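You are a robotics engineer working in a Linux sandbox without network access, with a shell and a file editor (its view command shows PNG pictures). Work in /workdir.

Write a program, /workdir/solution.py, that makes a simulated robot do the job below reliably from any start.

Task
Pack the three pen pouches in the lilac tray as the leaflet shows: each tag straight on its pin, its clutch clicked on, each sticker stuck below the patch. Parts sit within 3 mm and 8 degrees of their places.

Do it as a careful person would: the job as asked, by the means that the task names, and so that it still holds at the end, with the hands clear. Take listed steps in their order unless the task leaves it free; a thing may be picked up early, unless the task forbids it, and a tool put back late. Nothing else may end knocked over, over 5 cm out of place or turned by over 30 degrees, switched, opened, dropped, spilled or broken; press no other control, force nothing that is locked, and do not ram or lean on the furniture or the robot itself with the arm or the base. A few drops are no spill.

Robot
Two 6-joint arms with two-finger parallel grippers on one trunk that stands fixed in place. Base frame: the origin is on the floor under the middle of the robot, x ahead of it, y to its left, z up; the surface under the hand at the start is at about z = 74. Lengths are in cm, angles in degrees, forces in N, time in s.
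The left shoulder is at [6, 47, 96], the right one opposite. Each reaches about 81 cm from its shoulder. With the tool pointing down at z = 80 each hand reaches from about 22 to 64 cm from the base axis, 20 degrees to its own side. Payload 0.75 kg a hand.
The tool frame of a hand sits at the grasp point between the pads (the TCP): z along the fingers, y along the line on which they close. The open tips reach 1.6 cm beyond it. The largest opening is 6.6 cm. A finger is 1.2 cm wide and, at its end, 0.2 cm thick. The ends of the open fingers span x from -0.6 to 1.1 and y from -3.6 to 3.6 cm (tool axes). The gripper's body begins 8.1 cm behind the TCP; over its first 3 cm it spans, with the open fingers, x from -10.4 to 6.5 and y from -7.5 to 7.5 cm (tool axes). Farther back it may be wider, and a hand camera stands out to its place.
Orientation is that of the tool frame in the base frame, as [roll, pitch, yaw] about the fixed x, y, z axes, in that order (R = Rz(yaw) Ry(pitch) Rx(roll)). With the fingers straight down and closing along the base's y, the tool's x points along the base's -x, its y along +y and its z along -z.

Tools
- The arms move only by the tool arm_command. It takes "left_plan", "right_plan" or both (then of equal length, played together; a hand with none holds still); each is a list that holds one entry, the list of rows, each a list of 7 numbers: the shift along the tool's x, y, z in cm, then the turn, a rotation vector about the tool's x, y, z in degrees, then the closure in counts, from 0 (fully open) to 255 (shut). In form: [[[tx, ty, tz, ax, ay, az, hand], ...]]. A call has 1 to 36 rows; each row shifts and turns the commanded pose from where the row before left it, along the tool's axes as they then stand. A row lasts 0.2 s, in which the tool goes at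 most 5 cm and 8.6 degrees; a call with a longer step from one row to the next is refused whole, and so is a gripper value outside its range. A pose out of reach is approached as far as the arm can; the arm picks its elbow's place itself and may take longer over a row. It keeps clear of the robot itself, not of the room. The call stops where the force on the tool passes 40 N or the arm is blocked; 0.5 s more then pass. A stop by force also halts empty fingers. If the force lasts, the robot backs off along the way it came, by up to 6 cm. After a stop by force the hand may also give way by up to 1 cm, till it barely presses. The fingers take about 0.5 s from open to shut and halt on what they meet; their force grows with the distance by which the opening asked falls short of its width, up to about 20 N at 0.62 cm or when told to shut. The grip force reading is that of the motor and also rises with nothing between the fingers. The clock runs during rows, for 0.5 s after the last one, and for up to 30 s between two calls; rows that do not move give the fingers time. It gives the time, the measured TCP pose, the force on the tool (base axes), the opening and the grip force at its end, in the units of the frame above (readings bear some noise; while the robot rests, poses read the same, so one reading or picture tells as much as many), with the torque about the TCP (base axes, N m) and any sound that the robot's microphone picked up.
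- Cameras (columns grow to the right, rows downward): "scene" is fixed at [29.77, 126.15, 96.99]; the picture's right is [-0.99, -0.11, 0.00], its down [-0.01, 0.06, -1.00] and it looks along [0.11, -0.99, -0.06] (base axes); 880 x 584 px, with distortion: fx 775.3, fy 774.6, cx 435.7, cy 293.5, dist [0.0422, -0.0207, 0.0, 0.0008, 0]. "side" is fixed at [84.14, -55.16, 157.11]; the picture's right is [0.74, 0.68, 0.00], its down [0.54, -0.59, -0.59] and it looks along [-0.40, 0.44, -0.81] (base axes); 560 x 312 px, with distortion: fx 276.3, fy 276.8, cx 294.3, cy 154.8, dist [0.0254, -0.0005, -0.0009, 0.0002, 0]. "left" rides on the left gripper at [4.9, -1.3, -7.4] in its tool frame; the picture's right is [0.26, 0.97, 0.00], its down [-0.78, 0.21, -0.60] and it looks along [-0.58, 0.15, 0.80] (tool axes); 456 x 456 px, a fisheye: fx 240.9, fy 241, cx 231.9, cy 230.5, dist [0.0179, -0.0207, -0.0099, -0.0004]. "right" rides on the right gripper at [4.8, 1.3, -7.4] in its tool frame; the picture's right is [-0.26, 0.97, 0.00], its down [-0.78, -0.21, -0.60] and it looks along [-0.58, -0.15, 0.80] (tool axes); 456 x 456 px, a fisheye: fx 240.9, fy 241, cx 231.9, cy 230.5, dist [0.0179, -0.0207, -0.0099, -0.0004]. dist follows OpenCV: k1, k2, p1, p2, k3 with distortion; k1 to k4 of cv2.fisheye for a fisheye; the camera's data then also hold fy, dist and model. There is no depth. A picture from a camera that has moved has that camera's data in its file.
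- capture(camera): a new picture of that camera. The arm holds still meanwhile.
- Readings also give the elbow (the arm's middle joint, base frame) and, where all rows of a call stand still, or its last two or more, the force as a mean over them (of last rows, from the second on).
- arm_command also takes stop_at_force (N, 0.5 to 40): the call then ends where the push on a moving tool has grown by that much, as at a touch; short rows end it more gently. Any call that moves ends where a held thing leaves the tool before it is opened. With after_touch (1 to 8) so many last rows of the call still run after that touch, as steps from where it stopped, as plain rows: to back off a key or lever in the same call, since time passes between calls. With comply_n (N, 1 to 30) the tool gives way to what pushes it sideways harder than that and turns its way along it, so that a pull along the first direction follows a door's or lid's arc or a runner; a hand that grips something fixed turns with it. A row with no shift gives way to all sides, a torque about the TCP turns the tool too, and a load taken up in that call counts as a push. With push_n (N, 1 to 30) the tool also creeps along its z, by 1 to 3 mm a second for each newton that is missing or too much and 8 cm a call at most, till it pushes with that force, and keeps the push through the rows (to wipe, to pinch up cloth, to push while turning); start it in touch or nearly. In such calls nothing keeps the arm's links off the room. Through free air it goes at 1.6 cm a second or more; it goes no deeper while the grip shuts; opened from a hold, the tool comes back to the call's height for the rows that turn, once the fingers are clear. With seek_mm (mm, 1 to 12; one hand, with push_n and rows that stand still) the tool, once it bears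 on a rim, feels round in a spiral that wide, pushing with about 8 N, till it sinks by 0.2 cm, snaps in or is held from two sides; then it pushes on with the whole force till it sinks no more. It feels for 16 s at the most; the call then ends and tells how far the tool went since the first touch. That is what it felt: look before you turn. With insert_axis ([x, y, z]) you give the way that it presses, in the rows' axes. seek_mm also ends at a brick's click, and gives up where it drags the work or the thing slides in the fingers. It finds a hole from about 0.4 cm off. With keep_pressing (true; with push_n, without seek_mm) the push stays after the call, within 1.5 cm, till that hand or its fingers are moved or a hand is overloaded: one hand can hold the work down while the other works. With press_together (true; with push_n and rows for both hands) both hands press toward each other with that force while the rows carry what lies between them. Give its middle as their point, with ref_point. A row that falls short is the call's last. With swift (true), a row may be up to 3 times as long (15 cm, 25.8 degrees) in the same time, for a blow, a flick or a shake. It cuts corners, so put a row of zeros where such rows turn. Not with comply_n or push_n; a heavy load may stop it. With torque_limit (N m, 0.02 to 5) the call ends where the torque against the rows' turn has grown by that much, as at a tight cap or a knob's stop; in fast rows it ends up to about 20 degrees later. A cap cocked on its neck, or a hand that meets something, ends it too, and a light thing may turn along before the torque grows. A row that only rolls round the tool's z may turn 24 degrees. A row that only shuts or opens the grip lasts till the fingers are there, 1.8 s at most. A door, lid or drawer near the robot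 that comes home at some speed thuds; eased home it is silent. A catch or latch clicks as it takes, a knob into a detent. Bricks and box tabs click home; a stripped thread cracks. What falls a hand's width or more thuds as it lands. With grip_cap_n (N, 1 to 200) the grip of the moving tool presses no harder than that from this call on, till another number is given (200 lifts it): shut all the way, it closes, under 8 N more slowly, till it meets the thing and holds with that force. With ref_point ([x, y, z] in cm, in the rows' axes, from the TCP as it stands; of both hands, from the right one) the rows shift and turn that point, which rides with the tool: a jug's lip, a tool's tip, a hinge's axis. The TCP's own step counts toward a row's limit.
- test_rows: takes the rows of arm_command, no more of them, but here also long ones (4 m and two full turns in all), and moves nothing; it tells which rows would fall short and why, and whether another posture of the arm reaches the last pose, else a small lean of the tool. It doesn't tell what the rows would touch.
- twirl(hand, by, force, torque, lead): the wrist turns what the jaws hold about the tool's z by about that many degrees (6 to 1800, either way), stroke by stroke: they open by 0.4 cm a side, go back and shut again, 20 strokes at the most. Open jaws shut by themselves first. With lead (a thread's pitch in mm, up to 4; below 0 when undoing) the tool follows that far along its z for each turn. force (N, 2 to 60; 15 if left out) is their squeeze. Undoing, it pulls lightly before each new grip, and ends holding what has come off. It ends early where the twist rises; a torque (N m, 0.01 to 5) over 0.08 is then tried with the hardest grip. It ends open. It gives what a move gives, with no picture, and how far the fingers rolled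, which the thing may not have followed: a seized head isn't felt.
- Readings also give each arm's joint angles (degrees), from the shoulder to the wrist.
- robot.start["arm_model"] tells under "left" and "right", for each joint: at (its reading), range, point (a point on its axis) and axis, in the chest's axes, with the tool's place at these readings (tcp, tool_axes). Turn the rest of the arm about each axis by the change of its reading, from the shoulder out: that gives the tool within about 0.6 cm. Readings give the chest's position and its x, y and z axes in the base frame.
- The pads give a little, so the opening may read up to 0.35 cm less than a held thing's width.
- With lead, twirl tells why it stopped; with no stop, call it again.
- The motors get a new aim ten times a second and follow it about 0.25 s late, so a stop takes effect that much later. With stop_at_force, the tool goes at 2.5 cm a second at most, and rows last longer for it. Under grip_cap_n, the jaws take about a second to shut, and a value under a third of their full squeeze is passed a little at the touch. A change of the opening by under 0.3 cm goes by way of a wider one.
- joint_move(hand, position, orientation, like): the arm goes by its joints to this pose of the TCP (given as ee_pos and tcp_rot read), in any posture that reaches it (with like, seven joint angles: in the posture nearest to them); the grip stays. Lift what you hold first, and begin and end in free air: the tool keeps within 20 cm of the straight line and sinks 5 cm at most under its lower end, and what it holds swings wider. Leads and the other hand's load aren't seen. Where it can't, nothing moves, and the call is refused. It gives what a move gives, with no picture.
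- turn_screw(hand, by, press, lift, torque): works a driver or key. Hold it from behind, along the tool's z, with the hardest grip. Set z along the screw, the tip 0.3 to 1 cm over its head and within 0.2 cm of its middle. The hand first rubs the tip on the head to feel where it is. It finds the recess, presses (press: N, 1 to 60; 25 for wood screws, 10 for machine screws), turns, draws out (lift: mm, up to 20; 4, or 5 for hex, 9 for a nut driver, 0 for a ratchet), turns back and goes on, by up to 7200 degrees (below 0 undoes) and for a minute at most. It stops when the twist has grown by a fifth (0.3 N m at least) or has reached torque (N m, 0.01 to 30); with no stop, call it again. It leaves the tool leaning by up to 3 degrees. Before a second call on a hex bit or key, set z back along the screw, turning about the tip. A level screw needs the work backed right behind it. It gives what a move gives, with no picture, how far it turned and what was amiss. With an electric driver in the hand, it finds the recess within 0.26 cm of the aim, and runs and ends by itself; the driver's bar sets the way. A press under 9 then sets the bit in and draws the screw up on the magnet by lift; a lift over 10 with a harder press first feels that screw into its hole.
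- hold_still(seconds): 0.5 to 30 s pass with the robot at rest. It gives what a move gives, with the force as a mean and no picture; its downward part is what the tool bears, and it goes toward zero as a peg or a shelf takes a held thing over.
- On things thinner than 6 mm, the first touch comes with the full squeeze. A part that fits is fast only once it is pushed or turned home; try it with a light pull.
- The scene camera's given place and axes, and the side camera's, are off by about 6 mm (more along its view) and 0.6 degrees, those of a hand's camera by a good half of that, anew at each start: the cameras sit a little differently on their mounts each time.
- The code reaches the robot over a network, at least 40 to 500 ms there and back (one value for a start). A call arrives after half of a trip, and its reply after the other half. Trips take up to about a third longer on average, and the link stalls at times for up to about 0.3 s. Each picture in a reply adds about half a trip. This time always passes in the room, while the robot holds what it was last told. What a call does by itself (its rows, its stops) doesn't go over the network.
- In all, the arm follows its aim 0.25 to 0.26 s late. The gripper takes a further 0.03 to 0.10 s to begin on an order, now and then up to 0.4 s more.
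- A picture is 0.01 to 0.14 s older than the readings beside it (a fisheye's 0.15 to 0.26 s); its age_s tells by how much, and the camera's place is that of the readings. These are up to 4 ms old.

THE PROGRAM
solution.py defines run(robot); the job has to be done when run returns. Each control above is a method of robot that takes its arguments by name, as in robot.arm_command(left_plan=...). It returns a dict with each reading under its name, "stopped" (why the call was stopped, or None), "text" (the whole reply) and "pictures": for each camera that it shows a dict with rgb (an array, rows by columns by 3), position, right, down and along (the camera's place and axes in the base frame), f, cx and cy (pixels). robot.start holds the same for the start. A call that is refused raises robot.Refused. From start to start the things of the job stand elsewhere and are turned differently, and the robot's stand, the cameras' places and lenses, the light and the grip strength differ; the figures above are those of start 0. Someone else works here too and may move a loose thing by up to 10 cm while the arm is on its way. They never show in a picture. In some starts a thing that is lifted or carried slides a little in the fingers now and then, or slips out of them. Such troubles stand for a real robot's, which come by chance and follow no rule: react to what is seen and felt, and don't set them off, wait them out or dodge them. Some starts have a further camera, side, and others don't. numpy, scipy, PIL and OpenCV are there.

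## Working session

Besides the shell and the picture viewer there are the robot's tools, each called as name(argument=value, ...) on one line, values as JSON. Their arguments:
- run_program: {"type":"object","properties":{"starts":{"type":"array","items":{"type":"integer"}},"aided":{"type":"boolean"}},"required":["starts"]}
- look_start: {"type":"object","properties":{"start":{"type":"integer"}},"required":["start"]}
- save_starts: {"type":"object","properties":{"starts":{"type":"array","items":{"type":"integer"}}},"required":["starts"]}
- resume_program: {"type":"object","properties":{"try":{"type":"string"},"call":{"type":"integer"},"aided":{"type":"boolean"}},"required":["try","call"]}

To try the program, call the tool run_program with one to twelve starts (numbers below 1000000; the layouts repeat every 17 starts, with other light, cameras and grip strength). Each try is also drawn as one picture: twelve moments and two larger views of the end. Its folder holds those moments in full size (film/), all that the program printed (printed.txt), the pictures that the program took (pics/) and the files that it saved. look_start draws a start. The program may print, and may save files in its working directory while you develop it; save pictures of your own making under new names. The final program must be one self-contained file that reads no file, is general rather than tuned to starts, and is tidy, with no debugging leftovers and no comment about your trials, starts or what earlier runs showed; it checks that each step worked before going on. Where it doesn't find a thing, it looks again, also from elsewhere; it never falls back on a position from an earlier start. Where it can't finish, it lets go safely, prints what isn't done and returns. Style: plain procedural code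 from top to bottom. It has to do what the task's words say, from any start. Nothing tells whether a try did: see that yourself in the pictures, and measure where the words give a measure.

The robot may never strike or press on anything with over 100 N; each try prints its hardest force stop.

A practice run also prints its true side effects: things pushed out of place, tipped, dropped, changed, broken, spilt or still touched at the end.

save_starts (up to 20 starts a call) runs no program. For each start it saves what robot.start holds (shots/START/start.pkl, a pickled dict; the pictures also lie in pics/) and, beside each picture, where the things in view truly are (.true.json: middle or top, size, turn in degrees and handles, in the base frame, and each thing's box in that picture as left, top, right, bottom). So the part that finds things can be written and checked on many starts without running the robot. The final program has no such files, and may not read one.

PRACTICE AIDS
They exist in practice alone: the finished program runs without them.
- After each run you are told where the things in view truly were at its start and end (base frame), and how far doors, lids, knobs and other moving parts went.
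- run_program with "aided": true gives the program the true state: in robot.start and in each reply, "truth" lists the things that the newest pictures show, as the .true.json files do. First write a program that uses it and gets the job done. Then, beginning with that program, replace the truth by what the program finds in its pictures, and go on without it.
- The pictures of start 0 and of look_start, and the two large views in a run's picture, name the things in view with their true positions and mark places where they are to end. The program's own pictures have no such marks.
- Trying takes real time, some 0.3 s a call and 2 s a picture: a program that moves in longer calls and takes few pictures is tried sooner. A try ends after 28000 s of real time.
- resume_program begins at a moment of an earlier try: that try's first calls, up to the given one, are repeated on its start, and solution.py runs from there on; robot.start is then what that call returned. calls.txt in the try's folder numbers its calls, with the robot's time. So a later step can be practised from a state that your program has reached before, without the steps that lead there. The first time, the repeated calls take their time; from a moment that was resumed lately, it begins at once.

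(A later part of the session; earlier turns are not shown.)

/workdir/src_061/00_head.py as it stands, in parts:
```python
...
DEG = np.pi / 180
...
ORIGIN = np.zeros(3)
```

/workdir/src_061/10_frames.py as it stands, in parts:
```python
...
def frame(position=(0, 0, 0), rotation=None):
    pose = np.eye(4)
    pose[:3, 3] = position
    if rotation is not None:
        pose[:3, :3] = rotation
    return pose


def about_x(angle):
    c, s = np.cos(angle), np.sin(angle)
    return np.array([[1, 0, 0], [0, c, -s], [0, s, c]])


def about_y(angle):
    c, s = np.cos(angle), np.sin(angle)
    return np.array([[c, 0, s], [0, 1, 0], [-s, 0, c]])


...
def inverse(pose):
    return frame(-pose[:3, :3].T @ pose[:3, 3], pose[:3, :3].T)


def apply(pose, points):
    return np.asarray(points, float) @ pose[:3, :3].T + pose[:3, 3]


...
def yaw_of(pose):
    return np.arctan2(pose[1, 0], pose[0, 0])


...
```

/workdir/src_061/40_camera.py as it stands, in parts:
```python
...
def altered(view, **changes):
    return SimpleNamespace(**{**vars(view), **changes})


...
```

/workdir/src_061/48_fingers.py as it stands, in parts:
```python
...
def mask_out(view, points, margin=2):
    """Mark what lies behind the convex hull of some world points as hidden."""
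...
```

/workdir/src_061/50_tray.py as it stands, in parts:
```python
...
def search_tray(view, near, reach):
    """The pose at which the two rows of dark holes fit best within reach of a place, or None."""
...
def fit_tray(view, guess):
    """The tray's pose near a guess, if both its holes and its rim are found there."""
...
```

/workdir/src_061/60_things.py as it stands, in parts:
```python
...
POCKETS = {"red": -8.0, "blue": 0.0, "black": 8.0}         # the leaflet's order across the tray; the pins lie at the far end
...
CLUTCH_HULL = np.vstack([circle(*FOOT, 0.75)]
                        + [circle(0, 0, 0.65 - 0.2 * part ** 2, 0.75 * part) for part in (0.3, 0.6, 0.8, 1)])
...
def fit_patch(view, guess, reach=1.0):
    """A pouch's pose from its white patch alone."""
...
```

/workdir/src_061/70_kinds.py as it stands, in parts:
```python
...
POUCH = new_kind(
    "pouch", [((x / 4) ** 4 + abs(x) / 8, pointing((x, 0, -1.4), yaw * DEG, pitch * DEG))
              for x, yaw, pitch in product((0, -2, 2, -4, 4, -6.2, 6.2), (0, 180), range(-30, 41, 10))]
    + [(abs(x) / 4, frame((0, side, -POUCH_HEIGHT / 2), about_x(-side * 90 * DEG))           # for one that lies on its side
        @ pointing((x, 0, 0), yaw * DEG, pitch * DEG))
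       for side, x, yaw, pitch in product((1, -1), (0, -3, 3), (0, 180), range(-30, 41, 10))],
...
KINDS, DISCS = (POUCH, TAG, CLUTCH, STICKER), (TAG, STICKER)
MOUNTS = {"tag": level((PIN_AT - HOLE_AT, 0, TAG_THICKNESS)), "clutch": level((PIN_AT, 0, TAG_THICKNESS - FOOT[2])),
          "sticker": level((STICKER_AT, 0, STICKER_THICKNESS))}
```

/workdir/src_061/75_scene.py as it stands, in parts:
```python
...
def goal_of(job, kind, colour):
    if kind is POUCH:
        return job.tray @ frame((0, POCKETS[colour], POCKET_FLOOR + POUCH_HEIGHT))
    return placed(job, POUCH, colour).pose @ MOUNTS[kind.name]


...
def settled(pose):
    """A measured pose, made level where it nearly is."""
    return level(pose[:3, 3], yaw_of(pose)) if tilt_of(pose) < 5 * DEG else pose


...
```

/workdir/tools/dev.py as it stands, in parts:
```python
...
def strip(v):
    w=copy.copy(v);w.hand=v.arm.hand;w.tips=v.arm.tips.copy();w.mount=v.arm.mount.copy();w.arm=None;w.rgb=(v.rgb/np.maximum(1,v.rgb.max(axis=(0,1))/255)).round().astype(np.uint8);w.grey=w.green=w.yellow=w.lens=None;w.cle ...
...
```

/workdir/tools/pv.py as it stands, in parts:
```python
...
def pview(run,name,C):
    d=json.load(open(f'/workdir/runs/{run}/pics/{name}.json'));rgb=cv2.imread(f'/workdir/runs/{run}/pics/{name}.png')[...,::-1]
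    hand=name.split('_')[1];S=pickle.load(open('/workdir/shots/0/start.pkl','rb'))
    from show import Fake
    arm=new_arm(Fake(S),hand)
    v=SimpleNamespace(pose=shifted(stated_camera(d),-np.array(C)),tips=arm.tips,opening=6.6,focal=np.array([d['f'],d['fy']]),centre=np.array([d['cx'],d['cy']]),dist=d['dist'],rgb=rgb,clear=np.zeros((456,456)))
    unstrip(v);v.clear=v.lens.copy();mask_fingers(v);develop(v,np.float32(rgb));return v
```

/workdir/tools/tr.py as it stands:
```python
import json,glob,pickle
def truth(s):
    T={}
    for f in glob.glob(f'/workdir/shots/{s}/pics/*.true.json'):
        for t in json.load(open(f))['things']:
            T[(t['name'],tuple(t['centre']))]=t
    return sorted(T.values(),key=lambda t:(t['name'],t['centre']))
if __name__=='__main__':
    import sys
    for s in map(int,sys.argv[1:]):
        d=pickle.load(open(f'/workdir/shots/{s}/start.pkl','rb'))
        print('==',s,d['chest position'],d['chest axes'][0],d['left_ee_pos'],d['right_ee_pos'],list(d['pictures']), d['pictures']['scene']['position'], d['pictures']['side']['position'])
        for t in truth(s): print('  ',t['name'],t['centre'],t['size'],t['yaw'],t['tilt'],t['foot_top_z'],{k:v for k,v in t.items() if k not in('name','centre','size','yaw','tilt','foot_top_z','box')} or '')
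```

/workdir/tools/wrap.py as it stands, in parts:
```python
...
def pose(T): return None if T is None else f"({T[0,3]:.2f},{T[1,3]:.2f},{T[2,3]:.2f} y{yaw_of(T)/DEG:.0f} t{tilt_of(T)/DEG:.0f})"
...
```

run_program(starts=[306,307,309,311,312,313,314,315,318,319,321,322], aided=false)

```text
start 306: the program ran to its end; ended at 1147 s after 474 calls; force stops 0; side effects: none; picture: runs/062_start306/film.png
truly, at the start (base frame, cm): black pen pouch middle [42.1, 14.0, 77.0], turned -88.0 degrees; small hang tag middle [35.9, -31.5, 76.2], turned -87.0 degrees; domed sticker middle [35.9, -46.1, 76.3], turned -90.0 degrees; blue pen pouch middle [42.5, 5.5, 77.0], turned -91.0 degrees; small hang tag middle [42.5, -31.5, 76.2], turned -94.0 degrees; domed sticker middle [42.5, -46.1, 76.3], turned -90.0 degrees; red pen pouch middle [47.0, 30.0, 76.1], turned -83.0 degrees; small hang tag middle [49.1, -31.5, 76.2], turned -88.0 degrees; domed sticker middle [49.1, -46.1, 76.3], turned -90.0 degrees; pin clutch middle [45.8, -39.8, 75.5], turned 151.0 degrees; pin clutch middle [31.9, -47.5, 75.5], turned 129.0 degrees; pin clutch middle [59.0, -52.6, 74.6], turned -105.0 degrees; lilac packing tray middle [43.3, -12.5, 75.7], turned -90.0 degrees; green work board middle [42.5, -12.5, 75.0], turned -90.0 degrees; tagging leaflet middle [76.0, -7.2, 87.3], turned -101.0 degrees
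truly, at the end (base frame, cm): black pen pouch middle [43.5, -4.3, 77.4], turned -90.0 degrees; small hang tag middle [48.4, -20.4, 78.6], turned -85.0 degrees; domed sticker middle [38.4, -20.3, 78.6], turned -88.0 degrees; blue pen pouch middle [43.4, -12.4, 77.4], turned -90.0 degrees; small hang tag middle [48.4, -4.4, 78.6], turned -88.0 degrees; domed sticker middle [38.1, -12.4, 78.6], turned -90.0 degrees; red pen pouch middle [43.5, -20.4, 77.4], turned -90.0 degrees; small hang tag middle [48.3, -12.5, 78.6], turned -89.0 degrees; domed sticker middle [38.3, -4.3, 78.6], turned -91.0 degrees; pin clutch middle [49.6, -12.5, 79.3], turned 180.0 degrees; pin clutch middle [49.7, -20.4, 79.3], turned 143.0 degrees; pin clutch middle [49.8, -4.3, 79.3], turned -61.0 degrees; green work board middle [42.5, -12.5, 75.0], turned -90.0 degrees; lilac packing tray middle [43.4, -12.5, 75.7], turned -90.0 degrees

start 307: the program ran to its end; ended at 1215 s after 541 calls; force stops 0; side effects: none; picture: runs/062_start307/film.png
truly, at the start (base frame, cm): black pen pouch middle [51.7, 15.5, 77.0], turned -107.0 degrees; small hang tag middle [40.9, -31.5, 76.2], turned -87.0 degrees; domed sticker middle [40.9, -46.1, 76.3], turned -90.0 degrees; blue pen pouch middle [47.5, 5.5, 77.0], turned -91.0 degrees; small hang tag middle [47.5, -31.5, 76.2], turned -94.0 degrees; domed sticker middle [47.5, -46.1, 76.3], turned -90.0 degrees; red pen pouch middle [48.4, 28.0, 76.8], turned 67.0 degrees; small hang tag middle [54.1, -31.5, 76.2], turned -88.0 degrees; domed sticker middle [54.1, -46.1, 76.3], turned -90.0 degrees; pin clutch middle [31.5, -35.4, 74.6], turned 151.0 degrees; pin clutch middle [69.4, -32.6, 74.6], turned -175.0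 degrees; pin clutch middle [33.7, -17.0, 74.6], turned 4.0 degrees; lilac packing tray middle [48.3, -12.5, 75.7], turned -90.0 degrees; green work board middle [47.5, -12.5, 75.0], turned -90.0 degrees
truly, at the end (base frame, cm): black pen pouch middle [48.5, -4.5, 77.4], turned -90.0 degrees; small hang tag middle [53.4, -12.3, 78.6], turned -89.0 degrees; domed sticker middle [43.4, -20.5, 78.6], turned -90.0 degrees; blue pen pouch middle [48.5, -12.4, 77.4], turned -89.0 degrees; small hang tag middle [53.5, -4.6, 78.6], turned -90.0 degrees; domed sticker middle [43.4, -12.5, 78.6], turned -90.0 degrees; red pen pouch middle [48.5, -20.5, 77.4], turned -90.0 degrees; small hang tag middle [53.4, -20.5, 78.6], turned -88.0 degrees; domed sticker middle [43.5, -4.5, 78.6], turned -91.0 degrees; pin clutch middle [54.8, -20.5, 79.3], turned 166.0 degrees; pin clutch middle [54.8, -4.5, 79.3], turned -146.0 degrees; pin clutch middle [54.8, -12.3, 79.3], turned 34.0 degrees

start 309: the program ran to its end; ended at 1423 s after 556 calls; force stops 0; side effects: none; picture: runs/062_start309/film.png
truly, at the start (base frame, cm): black pen pouch middle [47.1, 24.0, 77.0], turned -88.0 degrees; small hang tag middle [40.9, -21.5, 76.2], turned -87.0 degrees; domed sticker middle [40.9, -36.1, 76.3], turned -90.0 degrees; blue pen pouch middle [47.5, 15.5, 77.0], turned -91.0 degrees; small hang tag middle [47.5, -21.5, 76.2], turned -94.0 degrees; domed sticker middle [47.5, -36.1, 76.3], turned -90.0 degrees; red pen pouch middle [40.0, 35.4, 77.0], turned 101.0 degrees; small hang tag middle [54.1, -21.5, 76.2], turned -88.0 degrees; domed sticker middle [54.1, -36.1, 76.3], turned -90.0 degrees; pin clutch middle [32.5, 11.2, 74.6], turned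 -103.0 degrees; pin clutch middle [35.7, -26.0, 75.5], turned 54.0 degrees; lilac packing tray middle [48.3, -2.5, 75.7], turned -90.0 degrees; green work board middle [47.5, -2.5, 75.0], turned -90.0 degrees
truly, at the end (base frame, cm): black pen pouch middle [48.5, 5.6, 77.4], turned -90.0 degrees; small hang tag middle [53.4, -10.4, 78.6], turned -89.0 degrees; domed sticker middle [43.4, -10.5, 78.6], turned -90.0 degrees; blue pen pouch middle [48.5, -2.4, 77.4], turned -91.0 degrees; small hang tag middle [53.5, -2.5, 78.6], turned -88.0 degrees; domed sticker middle [43.4, -2.3, 78.6], turned -91.0 degrees; red pen pouch middle [48.5, -10.4, 77.4], turned -90.0 degrees; small hang tag middle [53.5, 5.5, 78.6], turned -90.0 degrees; domed sticker middle [43.5, 5.7, 78.6], turned -90.0 degrees; pin clutch middle [54.8, 5.6, 79.3], turned -132.0 degrees; pin clutch middle [54.7, -10.4, 79.3], turned 55.0 degrees; pin clutch middle [54.8, -2.4, 79.3], turned 123.0 degrees

start 311: the program ran to its end; ended at 1432 s after 619 calls; force stops 0; side effects: none; picture: runs/062_start311/film.png
truly, at the start (base frame, cm): black pen pouch middle [32.4, 28.8, 77.0], turned -86.0 degrees; small hang tag middle [35.9, -16.5, 76.2], turned -87.0 degrees; domed sticker middle [35.9, -31.1, 76.3], turned -90.0 degrees; blue pen pouch middle [42.5, 20.5, 77.0], turned -91.0 degrees; small hang tag middle [42.5, -16.5, 76.2], turned -94.0 degrees; domed sticker middle [42.5, -31.1, 76.3], turned -90.0 degrees; red pen pouch middle [52.5, 35.9, 77.0], turned -96.0 degrees; small hang tag middle [49.1, -16.5, 76.2], turned -88.0 degrees; domed sticker middle [49.1, -31.1, 76.3], turned -90.0 degrees; pin clutch middle [33.2, -45.7, 74.6], turned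 136.0 degrees; pin clutch middle [27.8, -5.6, 74.6], turned 76.0 degrees; lilac packing tray middle [43.3, 2.5, 75.7], turned -90.0 degrees; green work board middle [42.5, 2.5, 75.0], turned -90.0 degrees
truly, at the end (base frame, cm): black pen pouch middle [43.5, 10.6, 77.4], turned -90.0 degrees; small hang tag middle [48.4, -5.6, 78.6], turned -90.0 degrees; domed sticker middle [38.4, -5.6, 78.6], turned -90.0 degrees; blue pen pouch middle [43.5, 2.4, 77.4], turned -90.0 degrees; small hang tag middle [48.5, 2.4, 78.6], turned -86.0 degrees; domed sticker middle [38.6, 2.4, 78.6], turned -90.0 degrees; red pen pouch middle [43.5, -5.5, 77.4], turned -90.0 degrees; small hang tag middle [48.5, 10.5, 78.6], turned -89.0 degrees; domed sticker middle [38.5, 10.4, 78.6], turned -94.0 degrees; pin clutch middle [49.8, 2.4, 79.3], turned -84.0 degrees; pin clutch middle [49.8, 10.5, 79.3], turned -33.0 degrees; pin clutch middle [49.7, -5.6, 79.3], turned -52.0 degrees

start 312: the program ran to its end; ended at 1294 s after 540 calls; force stops 0; side effects: none; picture: runs/062_start312/film.png
truly, at the start (base frame, cm): black pen pouch middle [43.1, 10.0, 77.0], turned 85.0 degrees; small hang tag middle [40.9, -36.5, 76.2], turned -87.0 degrees; domed sticker middle [40.9, -51.1, 76.3], turned -90.0 degrees; blue pen pouch middle [47.5, 0.5, 77.0], turned -91.0 degrees; small hang tag middle [47.5, -36.5, 76.2], turned -94.0 degrees; domed sticker middle [47.5, -51.1, 76.3], turned -90.0 degrees; red pen pouch middle [48.2, 24.5, 76.7], turned -149.0 degrees; small hang tag middle [54.1, -36.5, 76.2], turned -88.0 degrees; domed sticker middle [54.1, -51.1, 76.3], turned -90.0 degrees; pin clutch middle [30.5, -27.3, 74.6], turned 178.0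 degrees; pin clutch middle [35.0, -62.3, 74.6], turned -118.0 degrees; pin clutch middle [69.0, -30.7, 74.6], turned -177.0 degrees; lilac packing tray middle [48.3, -17.5, 75.7], turned -90.0 degrees; green work board middle [47.5, -17.5, 75.0], turned -90.0 degrees
truly, at the end (base frame, cm): black pen pouch middle [48.6, -9.4, 77.4], turned -91.0 degrees; small hang tag middle [53.5, -17.5, 78.6], turned -90.0 degrees; domed sticker middle [43.3, -17.5, 78.6], turned -90.0 degrees; blue pen pouch middle [48.6, -17.5, 77.4], turned -90.0 degrees; small hang tag middle [53.5, -9.5, 78.6], turned -90.0 degrees; domed sticker middle [43.3, -25.3, 78.6], turned -90.0 degrees; red pen pouch middle [48.6, -25.3, 77.4], turned -90.0 degrees; small hang tag middle [53.5, -25.4, 78.6], turned -87.0 degrees; domed sticker middle [43.4, -9.4, 78.6], turned -91.0 degrees; pin clutch middle [54.8, -17.5, 79.3], turned 178.0 degrees; pin clutch middle [54.8, -25.3, 79.3], turned -163.0 degrees; pin clutch middle [54.8, -9.5, 79.3], turned -134.0 degrees; green work board middle [47.5, -17.5, 75.0], turned -90.0 degrees; lilac packing tray middle [48.4, -17.4, 75.7], turned -90.0 degrees

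start 313: the program ran to its end; ended at 1119 s after 475 calls; force stops 0; side effects: none; picture: runs/062_start313/film.png
truly, at the start (base frame, cm): black pen pouch middle [42.1, 19.0, 77.0], turned -88.0 degrees; small hang tag middle [35.9, -26.5, 76.2], turned -87.0 degrees; domed sticker middle [35.9, -41.1, 76.3], turned -90.0 degrees; blue pen pouch middle [42.5, 10.5, 77.0], turned -91.0 degrees; small hang tag middle [42.5, -26.5, 76.2], turned -94.0 degrees; domed sticker middle [42.5, -41.1, 76.3], turned -90.0 degrees; red pen pouch middle [46.1, 40.5, 76.1], turned -88.0 degrees; small hang tag middle [49.1, -26.5, 76.2], turned -88.0 degrees; domed sticker middle [49.1, -41.1, 76.3], turned -90.0 degrees; pin clutch middle [63.4, -45.3, 74.6], turned -66.0 degrees; pin clutch middle [57.6, -29.7, 74.6], turned -91.0 degrees; pin clutch middle [29.7, -27.2, 74.6], turned -85.0 degrees; lilac packing tray middle [43.3, -7.5, 75.7], turned -90.0 degrees; green work board middle [42.5, -7.5, 75.0], turned -90.0 degrees
truly, at the end (base frame, cm): black pen pouch middle [43.4, 0.6, 77.4], turned -91.0 degrees; small hang tag middle [48.3, -15.4, 78.6], turned -85.0 degrees; domed sticker middle [38.2, -15.4, 78.6], turned -91.0 degrees; blue pen pouch middle [43.4, -7.4, 77.4], turned -91.0 degrees; small hang tag middle [48.3, 0.5, 78.6], turned -89.0 degrees; domed sticker middle [38.3, -7.3, 78.6], turned -91.0 degrees; red pen pouch middle [43.4, -15.4, 77.4], turned -90.0 degrees; small hang tag middle [48.4, -7.6, 78.6], turned -87.0 degrees; domed sticker middle [38.2, 0.6, 78.6], turned -90.0 degrees; pin clutch middle [49.7, 0.6, 79.3], turned -21.0 degrees; pin clutch middle [49.6, -15.4, 79.3], turned -48.0 degrees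; pin clutch middle [49.7, -7.5, 79.3], turned -35.0 degrees

start 314: the program ran to its end; ended at 1114 s after 500 calls; force stops 0; side effects: none; picture: runs/062_start314/film.png
truly, at the start (base frame, cm): black pen pouch middle [47.1, 24.0, 77.0], turned -88.0 degrees; small hang tag middle [40.9, -21.5, 76.2], turned -87.0 degrees; domed sticker middle [40.9, -36.1, 76.3], turned -90.0 degrees; blue pen pouch middle [47.5, 15.5, 77.0], turned -91.0 degrees; small hang tag middle [47.5, -21.5, 76.2], turned -94.0 degrees; domed sticker middle [47.5, -36.1, 76.3], turned -90.0 degrees; red pen pouch middle [50.4, 35.6, 77.0], turned 52.0 degrees; small hang tag middle [54.1, -21.5, 76.2], turned -88.0 degrees; domed sticker middle [54.1, -36.1, 76.3], turned -90.0 degrees; pin clutch middle [59.1, -19.5, 75.5], turned -68.0 degrees; pin clutch middle [31.6, -40.9, 74.6], turned 26.0 degrees; pin clutch middle [60.2, -33.0, 74.7], turned 113.0 degrees; lilac packing tray middle [48.3, -2.5, 75.7], turned -90.0 degrees; green work board middle [47.5, -2.5, 75.0], turned -90.0 degrees
truly, at the end (base frame, cm): black pen pouch middle [48.5, 5.7, 77.4], turned -91.0 degrees; small hang tag middle [53.3, -10.5, 78.6], turned -89.0 degrees; domed sticker middle [43.2, -10.5, 78.6], turned -89.0 degrees; blue pen pouch middle [48.4, -2.2, 77.4], turned -90.0 degrees; small hang tag middle [53.3, -2.3, 78.6], turned -88.0 degrees; domed sticker middle [43.3, -2.2, 78.6], turned -90.0 degrees; red pen pouch middle [48.3, -10.5, 77.4], turned -90.0 degrees; small hang tag middle [53.5, 5.6, 78.6], turned -90.0 degrees; domed sticker middle [43.5, 5.8, 78.6], turned -90.0 degrees; pin clutch middle [54.6, -2.2, 79.3], turned -53.0 degrees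; pin clutch middle [54.8, 5.7, 79.3], turned -66.0 degrees; pin clutch middle [54.6, -10.5, 79.3], turned 158.0 degrees

start 315: the program ran to its end; ended at 1124 s after 473 calls; force stops 0; side effects: none; picture: runs/062_start315/film.png
truly, at the start (base frame, cm): black pen pouch middle [42.1, 9.0, 77.0], turned -88.0 degrees; small hang tag middle [35.9, -36.5, 76.2], turned -87.0 degrees; domed sticker middle [35.9, -51.1, 76.3], turned -90.0 degrees; blue pen pouch middle [42.5, 0.5, 77.0], turned -91.0 degrees; small hang tag middle [42.5, -36.5, 76.2], turned -94.0 degrees; domed sticker middle [42.5, -51.1, 76.3], turned -90.0 degrees; red pen pouch middle [44.5, 22.5, 76.9], turned -14.0 degrees; small hang tag middle [49.1, -36.5, 76.2], turned -88.0 degrees; domed sticker middle [49.1, -51.1, 76.3], turned -90.0 degrees; pin clutch middle [54.3, -33.2, 75.5], turned 77.0 degrees; pin clutch middle [36.1, -62.7, 74.6], turned -14.0 degrees; pin clutch middle [26.7, -40.9, 74.6], turned -122.0 degrees; lilac packing tray middle [43.3, -17.5, 75.7], turned -90.0 degrees; green work board middle [42.5, -17.5, 75.0], turned -90.0 degrees
truly, at the end (base frame, cm): black pen pouch middle [43.5, -9.5, 77.4], turned -90.0 degrees; small hang tag middle [48.4, -25.6, 78.6], turned -90.0 degrees; domed sticker middle [38.3, -25.7, 78.6], turned -93.0 degrees; blue pen pouch middle [43.3, -17.4, 77.4], turned -90.0 degrees; small hang tag middle [48.5, -9.6, 78.6], turned -91.0 degrees; domed sticker middle [38.2, -17.5, 78.6], turned -90.0 degrees; red pen pouch middle [43.5, -25.5, 77.4], turned -90.0 degrees; small hang tag middle [48.2, -17.4, 78.6], turned -88.0 degrees; domed sticker middle [38.3, -9.6, 78.6], turned -89.0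 degrees; pin clutch middle [49.7, -9.5, 79.3], turned 107.0 degrees; pin clutch middle [49.7, -25.6, 79.3], turned -60.0 degrees; pin clutch middle [49.5, -17.4, 79.3], turned -107.0 degrees; green work board middle [42.5, -17.5, 75.0], turned -90.0 degrees; lilac packing tray middle [43.3, -17.5, 75.7], turned -90.0 degrees

start 318: the program ran to its end; ended at 1210 s after 570 calls; force stops 0; side effects: none; picture: runs/062_start318/film.png
truly, at the start (base frame, cm): black pen pouch middle [33.7, 22.7, 77.0], turned -57.0 degrees; small hang tag middle [35.9, -26.5, 76.2], turned -87.0 degrees; domed sticker middle [35.9, -41.1, 76.3], turned -90.0 degrees; blue pen pouch middle [42.5, 10.5, 77.0], turned -91.0 degrees; small hang tag middle [42.5, -26.5, 76.2], turned -94.0 degrees; domed sticker middle [42.5, -41.1, 76.3], turned -90.0 degrees; red pen pouch middle [52.3, 26.0, 77.0], turned -90.0 degrees; small hang tag middle [49.1, -26.5, 76.2], turned -88.0 degrees; domed sticker middle [49.1, -41.1, 76.3], turned -90.0 degrees; pin clutch middle [57.5, -13.5, 74.6], turned -37.0 degrees; pin clutch middle [31.0, -41.1, 75.5], turned 140.0 degrees; pin clutch middle [55.5, -32.0, 74.7], turned 77.0 degrees; lilac packing tray middle [43.3, -7.5, 75.7], turned -90.0 degrees; green work board middle [42.5, -7.5, 75.0], turned -90.0 degrees
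truly, at the end (base frame, cm): black pen pouch middle [43.4, 0.6, 77.4], turned -91.0 degrees; small hang tag middle [48.5, -15.4, 78.6], turned -84.0 degrees; domed sticker middle [38.4, -15.2, 78.6], turned -89.0 degrees; blue pen pouch middle [43.5, -7.4, 77.4], turned -91.0 degrees; small hang tag middle [48.5, -7.5, 78.6], turned -92.0 degrees; domed sticker middle [38.3, -7.4, 78.6], turned -91.0 degrees; red pen pouch middle [43.6, -15.3, 77.4], turned -90.0 degrees; small hang tag middle [48.3, 0.5, 78.6], turned -89.0 degrees; domed sticker middle [38.2, 0.7, 78.6], turned -91.0 degrees; pin clutch middle [49.7, 0.5, 79.3], turned -69.0 degrees; pin clutch middle [49.8, -7.5, 79.3], turned -63.0 degrees; pin clutch middle [49.8, -15.3, 79.3], turned 3.0 degrees

start 319: the program ran to its end; ended at 1174 s after 518 calls; force stops 0; side effects: none; picture: runs/062_start319/film.png
truly, at the start (base frame, cm): black pen pouch middle [42.1, 19.0, 77.0], turned -88.0 degrees; small hang tag middle [35.9, -26.5, 76.2], turned -87.0 degrees; domed sticker middle [35.9, -41.1, 76.3], turned -90.0 degrees; blue pen pouch middle [53.1, 10.9, 77.0], turned 83.0 degrees; small hang tag middle [42.5, -26.5, 76.2], turned -94.0 degrees; domed sticker middle [42.5, -41.1, 76.3], turned -90.0 degrees; red pen pouch middle [50.9, 28.9, 77.0], turned 112.0 degrees; small hang tag middle [49.1, -26.5, 76.2], turned -88.0 degrees; domed sticker middle [49.1, -41.1, 76.3], turned -90.0 degrees; pin clutch middle [55.4, -36.2, 74.6], turned -115.0 degrees; pin clutch middle [58.0, -42.7, 74.6], turned -86.0 degrees; lilac packing tray middle [43.3, -7.5, 75.7], turned -90.0 degrees; green work board middle [42.5, -7.5, 75.0], turned -90.0 degrees
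truly, at the end (base frame, cm): black pen pouch middle [43.6, 0.6, 77.4], turned -91.0 degrees; small hang tag middle [48.5, -7.4, 78.6], turned -90.0 degrees; domed sticker middle [38.4, -15.4, 78.6], turned -90.0 degrees; blue pen pouch middle [43.6, -7.3, 77.4], turned -91.0 degrees; small hang tag middle [48.4, 0.5, 78.6], turned -90.0 degrees; domed sticker middle [38.4, -7.4, 78.6], turned -90.0 degrees; red pen pouch middle [43.5, -15.3, 77.4], turned -90.0 degrees; small hang tag middle [48.5, -15.3, 78.6], turned -90.0 degrees; domed sticker middle [38.3, 0.8, 78.6], turned -91.0 degrees; pin clutch middle [49.8, -7.4, 79.3], turned -71.0 degrees; pin clutch middle [49.8, -15.4, 79.3], turned 4.0 degrees; pin clutch middle [49.8, 0.5, 79.3], turned -168.0 degrees

start 321: the program ran to its end; ended at 1044 s after 478 calls; force stops 0; side effects: none; picture: runs/062_start321/film.png
truly, at the start (base frame, cm): black pen pouch middle [36.7, 32.9, 76.1], turned 65.0 degrees; small hang tag middle [35.9, -31.5, 76.2], turned -87.0 degrees; domed sticker middle [35.9, -46.1, 76.3], turned -90.0 degrees; blue pen pouch middle [44.6, 7.4, 77.0], turned -92.0 degrees; small hang tag middle [42.5, -31.5, 76.2], turned -94.0 degrees; domed sticker middle [42.5, -46.1, 76.3], turned -90.0 degrees; red pen pouch middle [49.2, 19.5, 77.0], turned 81.0 degrees; small hang tag middle [49.1, -31.5, 76.2], turned -88.0 degrees; domed sticker middle [49.1, -46.1, 76.3], turned -90.0 degrees; pin clutch middle [57.3, -41.7, 74.6], turned -97.0 degrees; pin clutch middle [52.0, -38.9, 75.5], turned 124.0 degrees; pin clutch middle [60.0, -31.7, 74.6], turned -132.0 degrees; lilac packing tray middle [43.3, -12.5, 75.7], turned -90.0 degrees; green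 work board middle [42.5, -12.5, 75.0], turned -90.0 degrees
truly, at the end (base frame, cm): black pen pouch middle [43.3, -4.5, 77.4], turned -90.0 degrees; small hang tag middle [48.4, -20.5, 78.6], turned -86.0 degrees; domed sticker middle [38.3, -20.3, 78.6], turned -90.0 degrees; blue pen pouch middle [43.4, -12.5, 77.4], turned -90.0 degrees; small hang tag middle [48.2, -4.6, 78.6], turned -90.0 degrees; domed sticker middle [38.2, -4.5, 78.6], turned -93.0 degrees; red pen pouch middle [43.5, -20.4, 77.4], turned -91.0 degrees; small hang tag middle [48.3, -12.5, 78.6], turned -87.0 degrees; domed sticker middle [38.1, -12.5, 78.6], turned -90.0 degrees; pin clutch middle [49.6, -12.5, 79.3], turned -52.0 degrees; pin clutch middle [49.6, -4.6, 79.3], turned 154.0 degrees; pin clutch middle [49.8, -20.5, 79.3], turned -87.0 degrees; green work board middle [42.5, -12.5, 75.0], turned -90.0 degrees

start 322: the program ran to its end; ended at 1279 s after 609 calls; force stops 0; side effects: none; picture: runs/062_start322/film.png
truly, at the start (base frame, cm): black pen pouch middle [36.1, 18.1, 77.0], turned -174.0 degrees; small hang tag middle [35.9, -31.5, 76.2], turned -87.0 degrees; domed sticker middle [35.9, -46.1, 76.3], turned -90.0 degrees; blue pen pouch middle [42.5, 5.5, 77.0], turned -91.0 degrees; small hang tag middle [42.5, -31.5, 76.2], turned -94.0 degrees; domed sticker middle [42.5, -46.1, 76.3], turned -90.0 degrees; red pen pouch middle [47.4, 28.1, 76.8], turned -12.0 degrees; small hang tag middle [49.1, -31.5, 76.2], turned -88.0 degrees; domed sticker middle [49.1, -46.1, 76.3], turned -90.0 degrees; pin clutch middle [58.1, -17.5, 74.6], turned -150.0 degrees; pin clutch middle [31.1, -57.0, 74.6], turned -156.0 degrees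; pin clutch middle [51.0, -26.9, 75.5], turned -92.0 degrees; lilac packing tray middle [43.3, -12.5, 75.7], turned -90.0 degrees; green work board middle [42.5, -12.5, 75.0], turned -90.0 degrees
truly, at the end (base frame, cm): black pen pouch middle [43.6, -4.3, 77.4], turned -90.0 degrees; small hang tag middle [48.5, -20.6, 78.6], turned -86.0 degrees; domed sticker middle [38.5, -20.6, 78.6], turned -91.0 degrees; blue pen pouch middle [43.5, -12.3, 77.4], turned -90.0 degrees; small hang tag middle [48.5, -4.4, 78.6], turned -85.0 degrees; domed sticker middle [38.3, -4.2, 78.6], turned -90.0 degrees; red pen pouch middle [43.5, -20.5, 77.4], turned -90.0 degrees; small hang tag middle [48.4, -12.3, 78.6], turned -89.0 degrees; domed sticker middle [38.2, -12.3, 78.6], turned -90.0 degrees; pin clutch middle [49.7, -12.3, 79.3], turned -106.0 degrees; pin clutch middle [49.8, -20.5, 79.3], turned 158.0 degrees; pin clutch middle [49.8, -4.3, 79.3], turned -123.0 degrees; green work board middle [42.5, -12.5, 75.0], turned -90.0 degrees; lilac packing tray middle [43.4, -12.4, 75.7], turned -90.0 degrees
```

```bash
cd /workdir; ls runs/062_start318 | head; cat runs/062_start*/printed.txt | head; tail -3 runs/062_start318/calls.txt; ls runs/062_start318/pics | tail -4; ls runs/062_start318/film | tail -4; cat tools/pv.py; for d in runs/062_*; do echo -n "$(grep -c snap $d/calls.txt) "; done
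```

```text
calls.txt
film
film.png
pics
printed.txt
solution.py
568 1204.6 s arm_command
569 1204.7 s capture
570 1210.3 s arm_command
623_right.json
623_right.png
625_right.json
625_right.png
08_762s.png
09_900s.png
10_1055s.png
11_1210s.png
from dev import *;import json
def pview(run,name,C):
    d=json.load(open(f'/workdir/runs/{run}/pics/{name}.json'));rgb=cv2.imread(f'/workdir/runs/{run}/pics/{name}.png')[...,::-1]
    hand=name.split('_')[1];S=pickle.load(open('/workdir/shots/0/start.pkl','rb'))
    from show import Fake
    arm=new_arm(Fake(S),hand)
    v=SimpleNamespace(pose=shifted(stated_camera(d),-np.array(C)),tips=arm.tips,opening=6.6,focal=np.array([d['f'],d['fy']]),centre=np.array([d['cx'],d['cy']]),dist=d['dist'],rgb=rgb,clear=np.zeros((456,456)))
    unstrip(v);v.clear=v.lens.copy();mask_fingers(v);develop(v,np.float32(rgb));return v
0 0 0 0 0 0 0 0 0 0 0 0 
```

View /workdir/runs/062_start318/film.png

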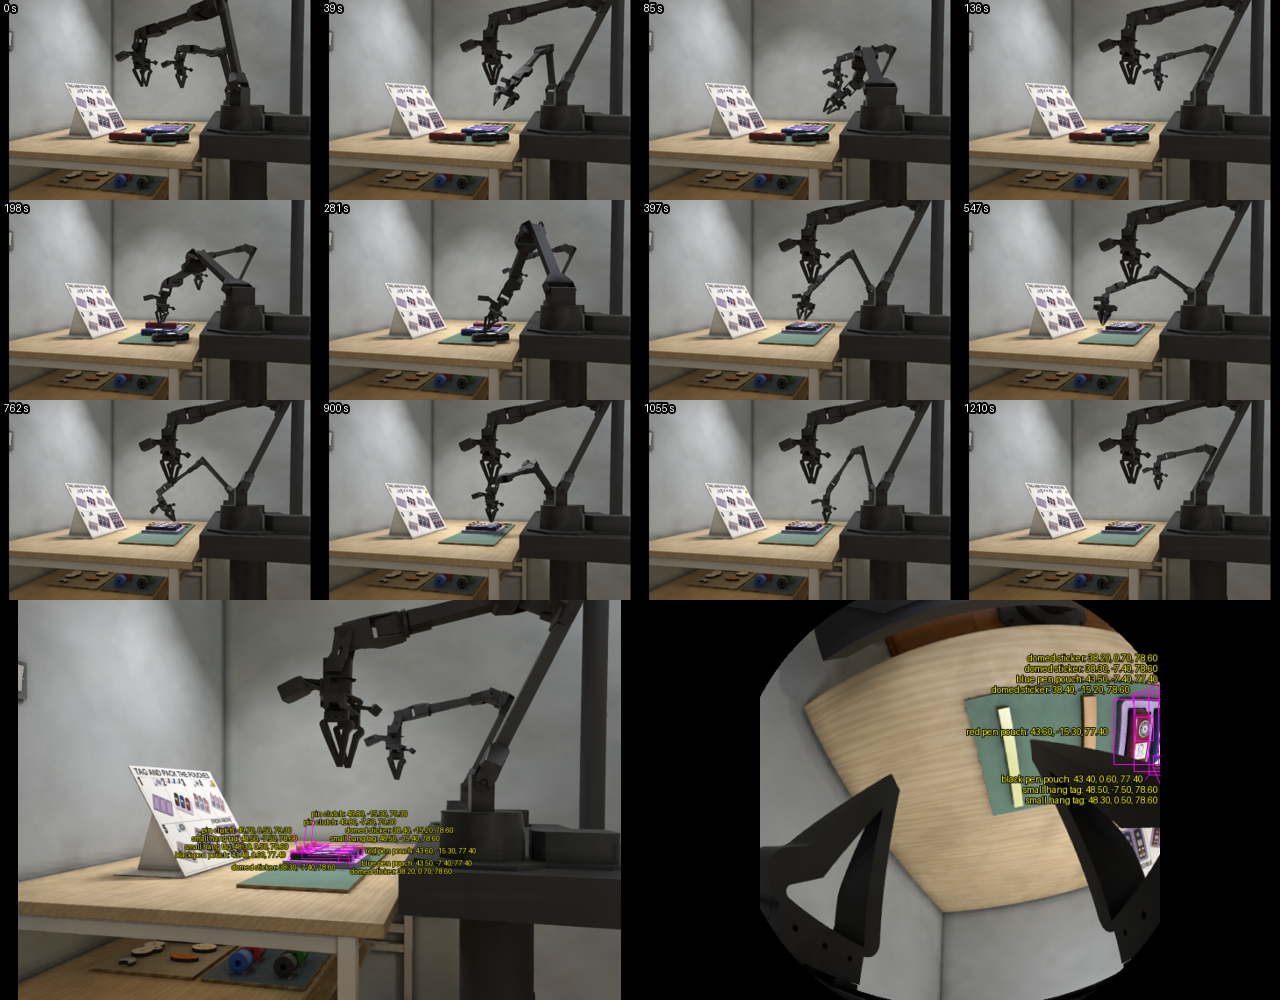

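```bash
cd /workdir/tools; cat > judge2.py <<'EOF'
"""End state of unaided runs, measured in their last close pictures: worst offsets (mm) and turns (deg)."""
from pv import *
import sys,glob,os
CEN={0:(43.3,-12.5),15:(43.3,-12.5),16:(43.3,-12.5),1:(48.3,-12.5),14:(48.3,-12.5),2:(53.3,2.5),3:(48.3,-2.5),8:(48.3,-2.5),4:(53.3,-2.5),11:(53.3,-2.5),5:(43.3,2.5),6:(48.3,-17.5),7:(43.3,-7.5),12:(43.3,-7.5),13:(43.3,-7.5),9:(43.3,-17.5),10:(43.3,-27.5)}
def one(d):
    run=os.path.basename(d);C=(*CEN[int(run.split('start')[1])%17],76.5)
    names=sorted(os.path.basename(f)[:-4] for f in glob.glob(d+'/pics/*.png') if 'left' in f or 'right' in f)[-9:];out={}
    for name in names:
        v=pview(run,name,C);best=None
        for rx,ry in product((0,-4,4),repeat=2):
            w=altered(v,pose=frame(v.pose[:3,3],about_x(rx*DEG)@about_y(ry*DEG)@v.pose[:3,:3]));g=search_tray(w,ORIGIN,5)
            f=None if g is None else fit_tray(w,g)
            if f and (best is None or f.good.sum()>best[0]): best=(f.good.sum(),inverse(f.pose)@w.pose)
            if best and (rx,ry)==(0,0): break
        if not best: continue
        v.pose=best[1];job=SimpleNamespace(tray=np.eye(4))
        for c in POCKETS:
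            G=goal_of(job,POUCH,c);P=fit_patch(v,G)
            if P is None or np.linalg.norm(P[:3,3]-v.pose[:3,3])>19: continue
            m=inverse(G)@P;out.setdefault(('pouch',c),[]).append((*m[:2,3],yaw_of(m)/DEG));P=settled(P)
            w=altered(v,clear=v.clear.copy());mask_out(w,apply(P@MOUNTS['clutch'],CLUTCH_HULL))
            for k in DISCS:
                T=k.see(job,w,P@MOUNTS[k.name])
                if T is not None: m=inverse(P@MOUNTS[k.name])@T;out.setdefault((k.name,c),[]).append((*m[:2,3],yaw_of(m)/DEG))
    s=run
    for k in('pouch','tag','sticker'):
        r=[np.median(out[k,c][-3:],0) for c in POCKETS if (k,c) in out]
        s+=f" | {k} n{len(r)}"+(f" {max(np.hypot(*x[:2]) for x in r)*10:.1f}mm {max(abs(x[2]) for x in r):.0f}deg" if r else '')
    return s+' | printed: '+(open(d+'/printed.txt').read().strip()[:200] or '-')
if __name__=='__main__':
    from multiprocessing import Pool
    with Pool(4) as p:
        for s in p.map(one,sorted(sum((glob.glob('/workdir/runs/'+a+'_*') for a in sys.argv[1:]),[]))): print(s)
EOF
nproc; time python judge2.py 062
```

```text
2
062_start306 | pouch n3 1.6mm 0deg | tag n2 1.6mm 5deg | sticker n3 2.5mm 2deg | printed: -
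062_start307 | pouch n3 1.9mm 1deg | tag n2 2.7mm 6deg | sticker n3 0.6mm 1deg | printed: -
062_start309 | pouch n3 1.6mm 1deg | tag n3 2.1mm 3deg | sticker n3 0.8mm 0deg | printed: -
062_start311 | pouch n3 1.6mm 0deg | tag n3 1.7mm 3deg | sticker n3 2.2mm 4deg | printed: -
062_start312 | pouch n3 2.0mm 1deg | tag n2 1.5mm 3deg | sticker n3 1.4mm 0deg | printed: -
062_start313 | pouch n3 0.6mm 1deg | tag n1 0.7mm 4deg | sticker n3 0.8mm 1deg | printed: -
062_start314 | pouch n3 1.7mm 0deg | tag n3 1.0mm 2deg | sticker n3 0.8mm 1deg | printed: -
062_start315 | pouch n3 1.6mm 0deg | tag n3 1.0mm 2deg | sticker n3 1.9mm 3deg | printed: -
062_start318 | pouch n3 1.8mm 1deg | tag n1 1.9mm 6deg | sticker n3 1.7mm 0deg | printed: -
062_start319 | pouch n3 2.0mm 1deg | tag n2 2.9mm 1deg | sticker n3 2.1mm 1deg | printed: -
062_start321 | pouch n3 1.5mm 1deg | tag n2 1.9mm 5deg | sticker n3 1.5mm 3deg | printed: -
062_start322 | pouch n3 1.6mm 0deg | tag n2 1.0mm 5deg | sticker n3 2.9mm 1deg | printed: -
real	0m41.354s
user	1m10.351s
sys	0m1.183s
```

```bash
cd /workdir; cp solution.py solution_062.py; cat tools/t35.py; cat tools/lay.py | head -20
```

```text
# Monte-Carlo: a clutch or pouch moved by up to 10 cm; is there a plan?
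from t25 import *
rng=np.random.default_rng(int(sys.argv[2]));kind={'c':CLUTCH,'p':POUCH}[sys.argv[1]];bad=0;n=0
def finish(job,k):
    for t,c in zip(things_of(job,k),POCKETS):
        c=t.colour or c;t.pose=goal_of(job,k,c);t.home=c
for s in range(17):
    for rep in range(int(sys.argv[3])):
        job=setup(s)
        if kind is CLUTCH: finish(job,POUCH);finish(job,TAG)
        for _ in range(200):
            t=things_of(job,kind)[rng.integers(len(things_of(job,kind)))];a=rng.uniform(0,6.28);r=rng.uniform(4,10);p=shifted(t.pose,(r*np.cos(a),r*np.sin(a),0))
            pts=apply(level(p[:3,3],yaw_of(p)),lattice(*((1,1) if kind is CLUTCH else (8.4,2.7)),0.5)).reshape(-1,3)
            h=heights(blocks_of(job,others(job,t)),pts)
            if np.ptp(h)<0.05 and h[0]<BOARD+.05 and pts[:,0].min()>-20 and pts[:,0].max()<23 and abs(pts[:,1]).max()<50:
                p[2,3]=h[0]+(0.7 if kind is CLUTCH else 3.2);t.pose=p;break
        job.before_leaflet+=[x.pose[:2,3] for x in job.things];n+=1;out=[]
        for k in range(14):
            if all(x.home for x in things_of(job,kind)): break
            m=next_move(job,kind)
            if not m: bad+=1;print(s,job.arms['right'].base[:2,3],'NONE',[(np.round(x.pose[:3,3],1).tolist(),round(yaw_of(x.pose)/DEG),round(tilt_of(x.pose)/DEG)) for x in things_of(job,kind) if not x.home],flush=True);break
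            x=m.thing;x.pose=m.rest;x.home=m.colour
print(bad,n)
import sys;sys.path.insert(0,'/workdir/tools')
from tr import truth
import numpy as np,pickle
for s in range(17):
    T=truth(s);d=pickle.load(open(f'/workdir/shots/{s}/start.pkl','rb'))
    tr=[t for t in T if 'tray' in t['name']][0]
    print(s,'tray',tr['centre'][:2],tr['yaw']+90,'|',' '.join(f"{t['name'][:3]}({t['centre'][0]:.0f},{t['centre'][1]:.0f},{(t['yaw']+270)%360-180:.0f},t{t['tilt']})" for t in T if 'pouch' in t['name']),'|',' '.join(f"({t['centre'][0]:.0f},{t['centre'][1]:.0f},z{t['foot_top_z'][0]-76.5:.1f},t{t['tilt']})" for t in T if 'clutch' in t['name']),'|',[int(t['yaw']+90) for t in T if 'tag' in t['name']],[int(t['yaw']+90) for t in T if 'stick' in t['name']],sum(1 for t in T if 'tag' in t['name']), d['chest position'], 'side' in d['pictures'])
```

```bash
cd /workdir/tools; cat t25.py; python lay.py | cut -c1-220; (timeout 500 python t35.py c 11 5 > /tmp/c.txt 2>&1 &  timeout 500 python t35.py p 12 4 > /tmp/p.txt 2>&1; wait); cat /tmp/c.txt /tmp/p.txt
```

```text
# offline planner test over all layouts, using truth
from dev import *; from show import Fake; from tr import truth as tru
import time
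def setup(s):
    d=pickle.load(open(f'/workdir/shots/{s}/start.pkl','rb'));T=tru(s)
    job=new_job(Fake(d));C=np.array([*[t for t in T if 'tray' in t['name']][0]['centre'][:2],76.5])
    for a in job.arms.values(): a.base=frame(-C)
    def add(kind,pose,colour=None): job.things.append(SimpleNamespace(kind=kind,pose=pose,colour=colour,home=None,failures=0,distance=0))
    for t in T:
        c=np.array(t['centre'])-C
        if 'pouch' in t['name']: add(POUCH,level((c[0],c[1],t['foot_top_z'][1]-76.5-1),(t['yaw']+90)*DEG),t['name'].split()[0])
        if 'clutch' in t['name']: add(CLUTCH,clutch_pose(c,round(t['tilt']/90)*90*DEG,0.5))
    for x in(-7.4,-.8,5.8): add(TAG,level((x,-19,-.3)));add(STICKER,level((x,-33.6,-.1)))
    [note_rail(job,t) for t in job.things];return job
def desc(m):
    a,b=m.start@m.grip,m.end@m.grip
    f=lambda T:f"y{np.arctan2(-T[0,1],T[1,1])/DEG:.0f}p{np.arctan2(-T[2,0],-T[2,2])/DEG:.0f}"
    return f"{m.arm.hand[0]}{m.cost:.0f}:{f(a)}>{f(b)}"+(f"={m.colour[:3]}" if m.colour else f"@({m.end[0,3]:.0f},{m.end[1,3]:.0f})")
if __name__=='__main__':
  for s in map(int,sys.argv[1:]) if sys.argv[1:] else range(17):
    job=setup(s);t0=time.time();print('==',s)
    for kind in KINDS:
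        out=[]
        for k in range(14):
            if not open_places(job,kind) or all(t.home for t in things_of(job,kind)): break
            m=next_move(job,kind)
            if not m: out.append('NONE');break
            out.append(desc(m));t=m.thing;t.pose=m.rest;t.home=m.colour
        print('  ',kind.name[:3],' '.join(out),f'{time.time()-t0:.0f}s')
0 tray [43.3, -12.5] 0.0 | bla(42,14,2,t0) blu(42,6,-1,t0) red(47,30,7,t0) | (32,-48,z-1.6,t0) (46,-40,z-1.6,t0) (59,-53,z-2.5,t0) | [3, -4, 2] [0, 0, 0] 3 [0.01, -0.0, 95.99] True
1 tray [48.3, -12.5] 0.0 | bla(52,16,-17,t0) blu(48,6,-1,t0) red(48,28,157,t9) | (32,-35,z-2.5,t0) (34,-17,z-2.5,t0) (69,-33,z-2.5,t0) | [3, -4, 2] [0, 0, 0] 3 [-0.0, -0.01, 95.99] True
2 tray [53.3, 2.5] 0.0 | bla(42,28,-176,t0) blu(65,28,12,t7) red(51,45,6,t0) | (35,-8,z-2.5,t0) (46,-41,z-2.5,t0) (63,-23,z-1.6,t0) | [3, -4, 2] [0, 0, 0] 3 [0.01, -0.0, 96.0] True
3 tray [48.3, -2.5] 0.0 | bla(47,24,2,t0) blu(48,16,-1,t0) red(40,35,-169,t0) | (32,11,z-2.5,t0) (36,-26,z-1.6,t0) | [3, -4, 2] [0, 0, 0] 3 [0.03, 0.0, 96.01] True
4 tray [53.3, -2.5] 0.0 | bla(50,27,179,t0) blu(52,16,-1,t0) red(58,36,-174,t0) | (37,-36,z-2.5,t0) (67,-16,z-2.5,t0) | [3, -4, 2] [0, 0, 0] 3 [-0.0, 0.0, 95.99] True
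5 tray [43.3, 2.5] 0.0 | bla(32,29,4,t0) blu(42,20,-1,t0) red(52,36,-6,t0) | (28,-6,z-2.5,t180) (33,-46,z-2.5,t0) (51,-40,z-2.5,t180) | [3, -4, 2] [0, 0, 0] 3 [-0.02, -0.02, 96.01] True
6 tray [48.3, -17.5] 0.0 | bla(43,10,175,t0) blu(48,0,-1,t0) red(48,24,-59,t5) | (30,-27,z-2.5,t0) (35,-62,z-2.5,t0) (69,-31,z-2.5,t0) | [3, -4, 2] [0, 0, 0] 3 [0.0, -0.0, 96.02] True
7 tray [43.3, -7.5] 0.0 | bla(42,19,2,t0) blu(42,10,-1,t0) red(46,40,2,t0) | (30,-27,z-2.5,t0) (58,-30,z-2.5,t0) (63,-45,z-2.5,t0) | [3, -4, 2] [0, 0, 0] 3 [-0.03, 0.01, 96.0] True
8 tray [48.3, -2.5] 0.0 | bla(47,24,2,t0) blu(48,16,-1,t0) red(50,36,142,t0) | (32,-41,z-2.5,t0) (59,-20,z-1.6,t0) | [3, -4, 2] [0, 0, 0] 3 [-0.01, -0.0, 96.0] True
9 tray [43.3, -17.5] 0.0 | bla(42,9,2,t0) blu(42,0,-1,t0) red(44,22,76,t6) | (27,-41,z-2.5,t0) (36,-63,z-2.5,t0) (54,-33,z-1.6,t0) | [3, -4, 2] [0, 0, 0] 3 [-0.02, 0.01, 96.01] True
10 tray [43.3, -27.5] 0.0 | bla(52,19,-5,t0) blu(31,-5,35,t0) red(50,1,-153,t0) | (28,-26,z-2.5,t0) (42,-70,z-2.5,t180) (56,-56,z-2.5,t0) | [3, -4, 2] [0, 0, 0] 3 [-0.01, -0.0, 96.02] True
11 tray [53.3, -2.5] 0.0 | bla(52,24,2,t0) blu(52,16,-1,t0) red(45,33,170,t0) | (36,-7,z-2.5,t0) (54,-45,z-2.5,t0) (68,-31,z-2.5,t0) | [3, -4, 2] [0, 0, 0] 3 [-0.02, -0.0, 96.0] True
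12 tray [43.3, -7.5] 0.0 | bla(34,23,33,t0) blu(42,10,-1,t0) red(52,26,0,t0) | (31,-41,z-1.6,t0) (56,-32,z-2.8,t86) (58,-14,z-2.5,t0) | [3, -4, 2] [0, 0, 0] 3 [0.0, 0.0, 96.0] True
13 tray [43.3, -7.5] 0.0 | bla(42,19,2,t0) blu(53,11,173,t0) red(51,29,-158,t0) | (55,-36,z-2.5,t0) (58,-25,z-2.5,t0) (58,-43,z-2.5,t0) | [3, -4, 2] [0, 0, 0] 3 [0.01, -0.02, 96.0] True
14 tray [48.3, -12.5] 0.0 | bla(44,15,5,t0) blu(51,5,5,t0) red(49,27,149,t9) | (29,-40,z-2.5,t0) (60,-19,z-2.5,t0) (62,-24,z-2.5,t0) | [3, -4, 2] [0, 0, 0] 3 [-0.0, 0.01, 96.0] True
15 tray [43.3, -12.5] 0.0 | bla(37,33,155,t0) blu(45,7,-2,t0) red(49,20,171,t0) | (52,-39,z-1.6,t0) (57,-42,z-2.5,t0) (60,-32,z-2.5,t0) | [3, -4, 2, 3] [0, 0, 0] 4 [-0.0, -0.02, 96.02] True
16 tray [43.3, -12.5] 0.0 | bla(36,18,-84,t0) blu(42,6,-1,t0) red(47,28,78,t6) | (31,-57,z-2.5,t0) (51,-27,z-1.6,t0) (58,-18,z-2.5,t0) | [3, -4, 2] [0, 0, 0] 3 [0.0, -0.0, 95.99] True
0 85
4 [-53.3   2.5] NONE [([-2.2, 23.7, 1.6], 179, 0), ([-0.8, 18.0, 1.5], -1, 0)]
1 68
```

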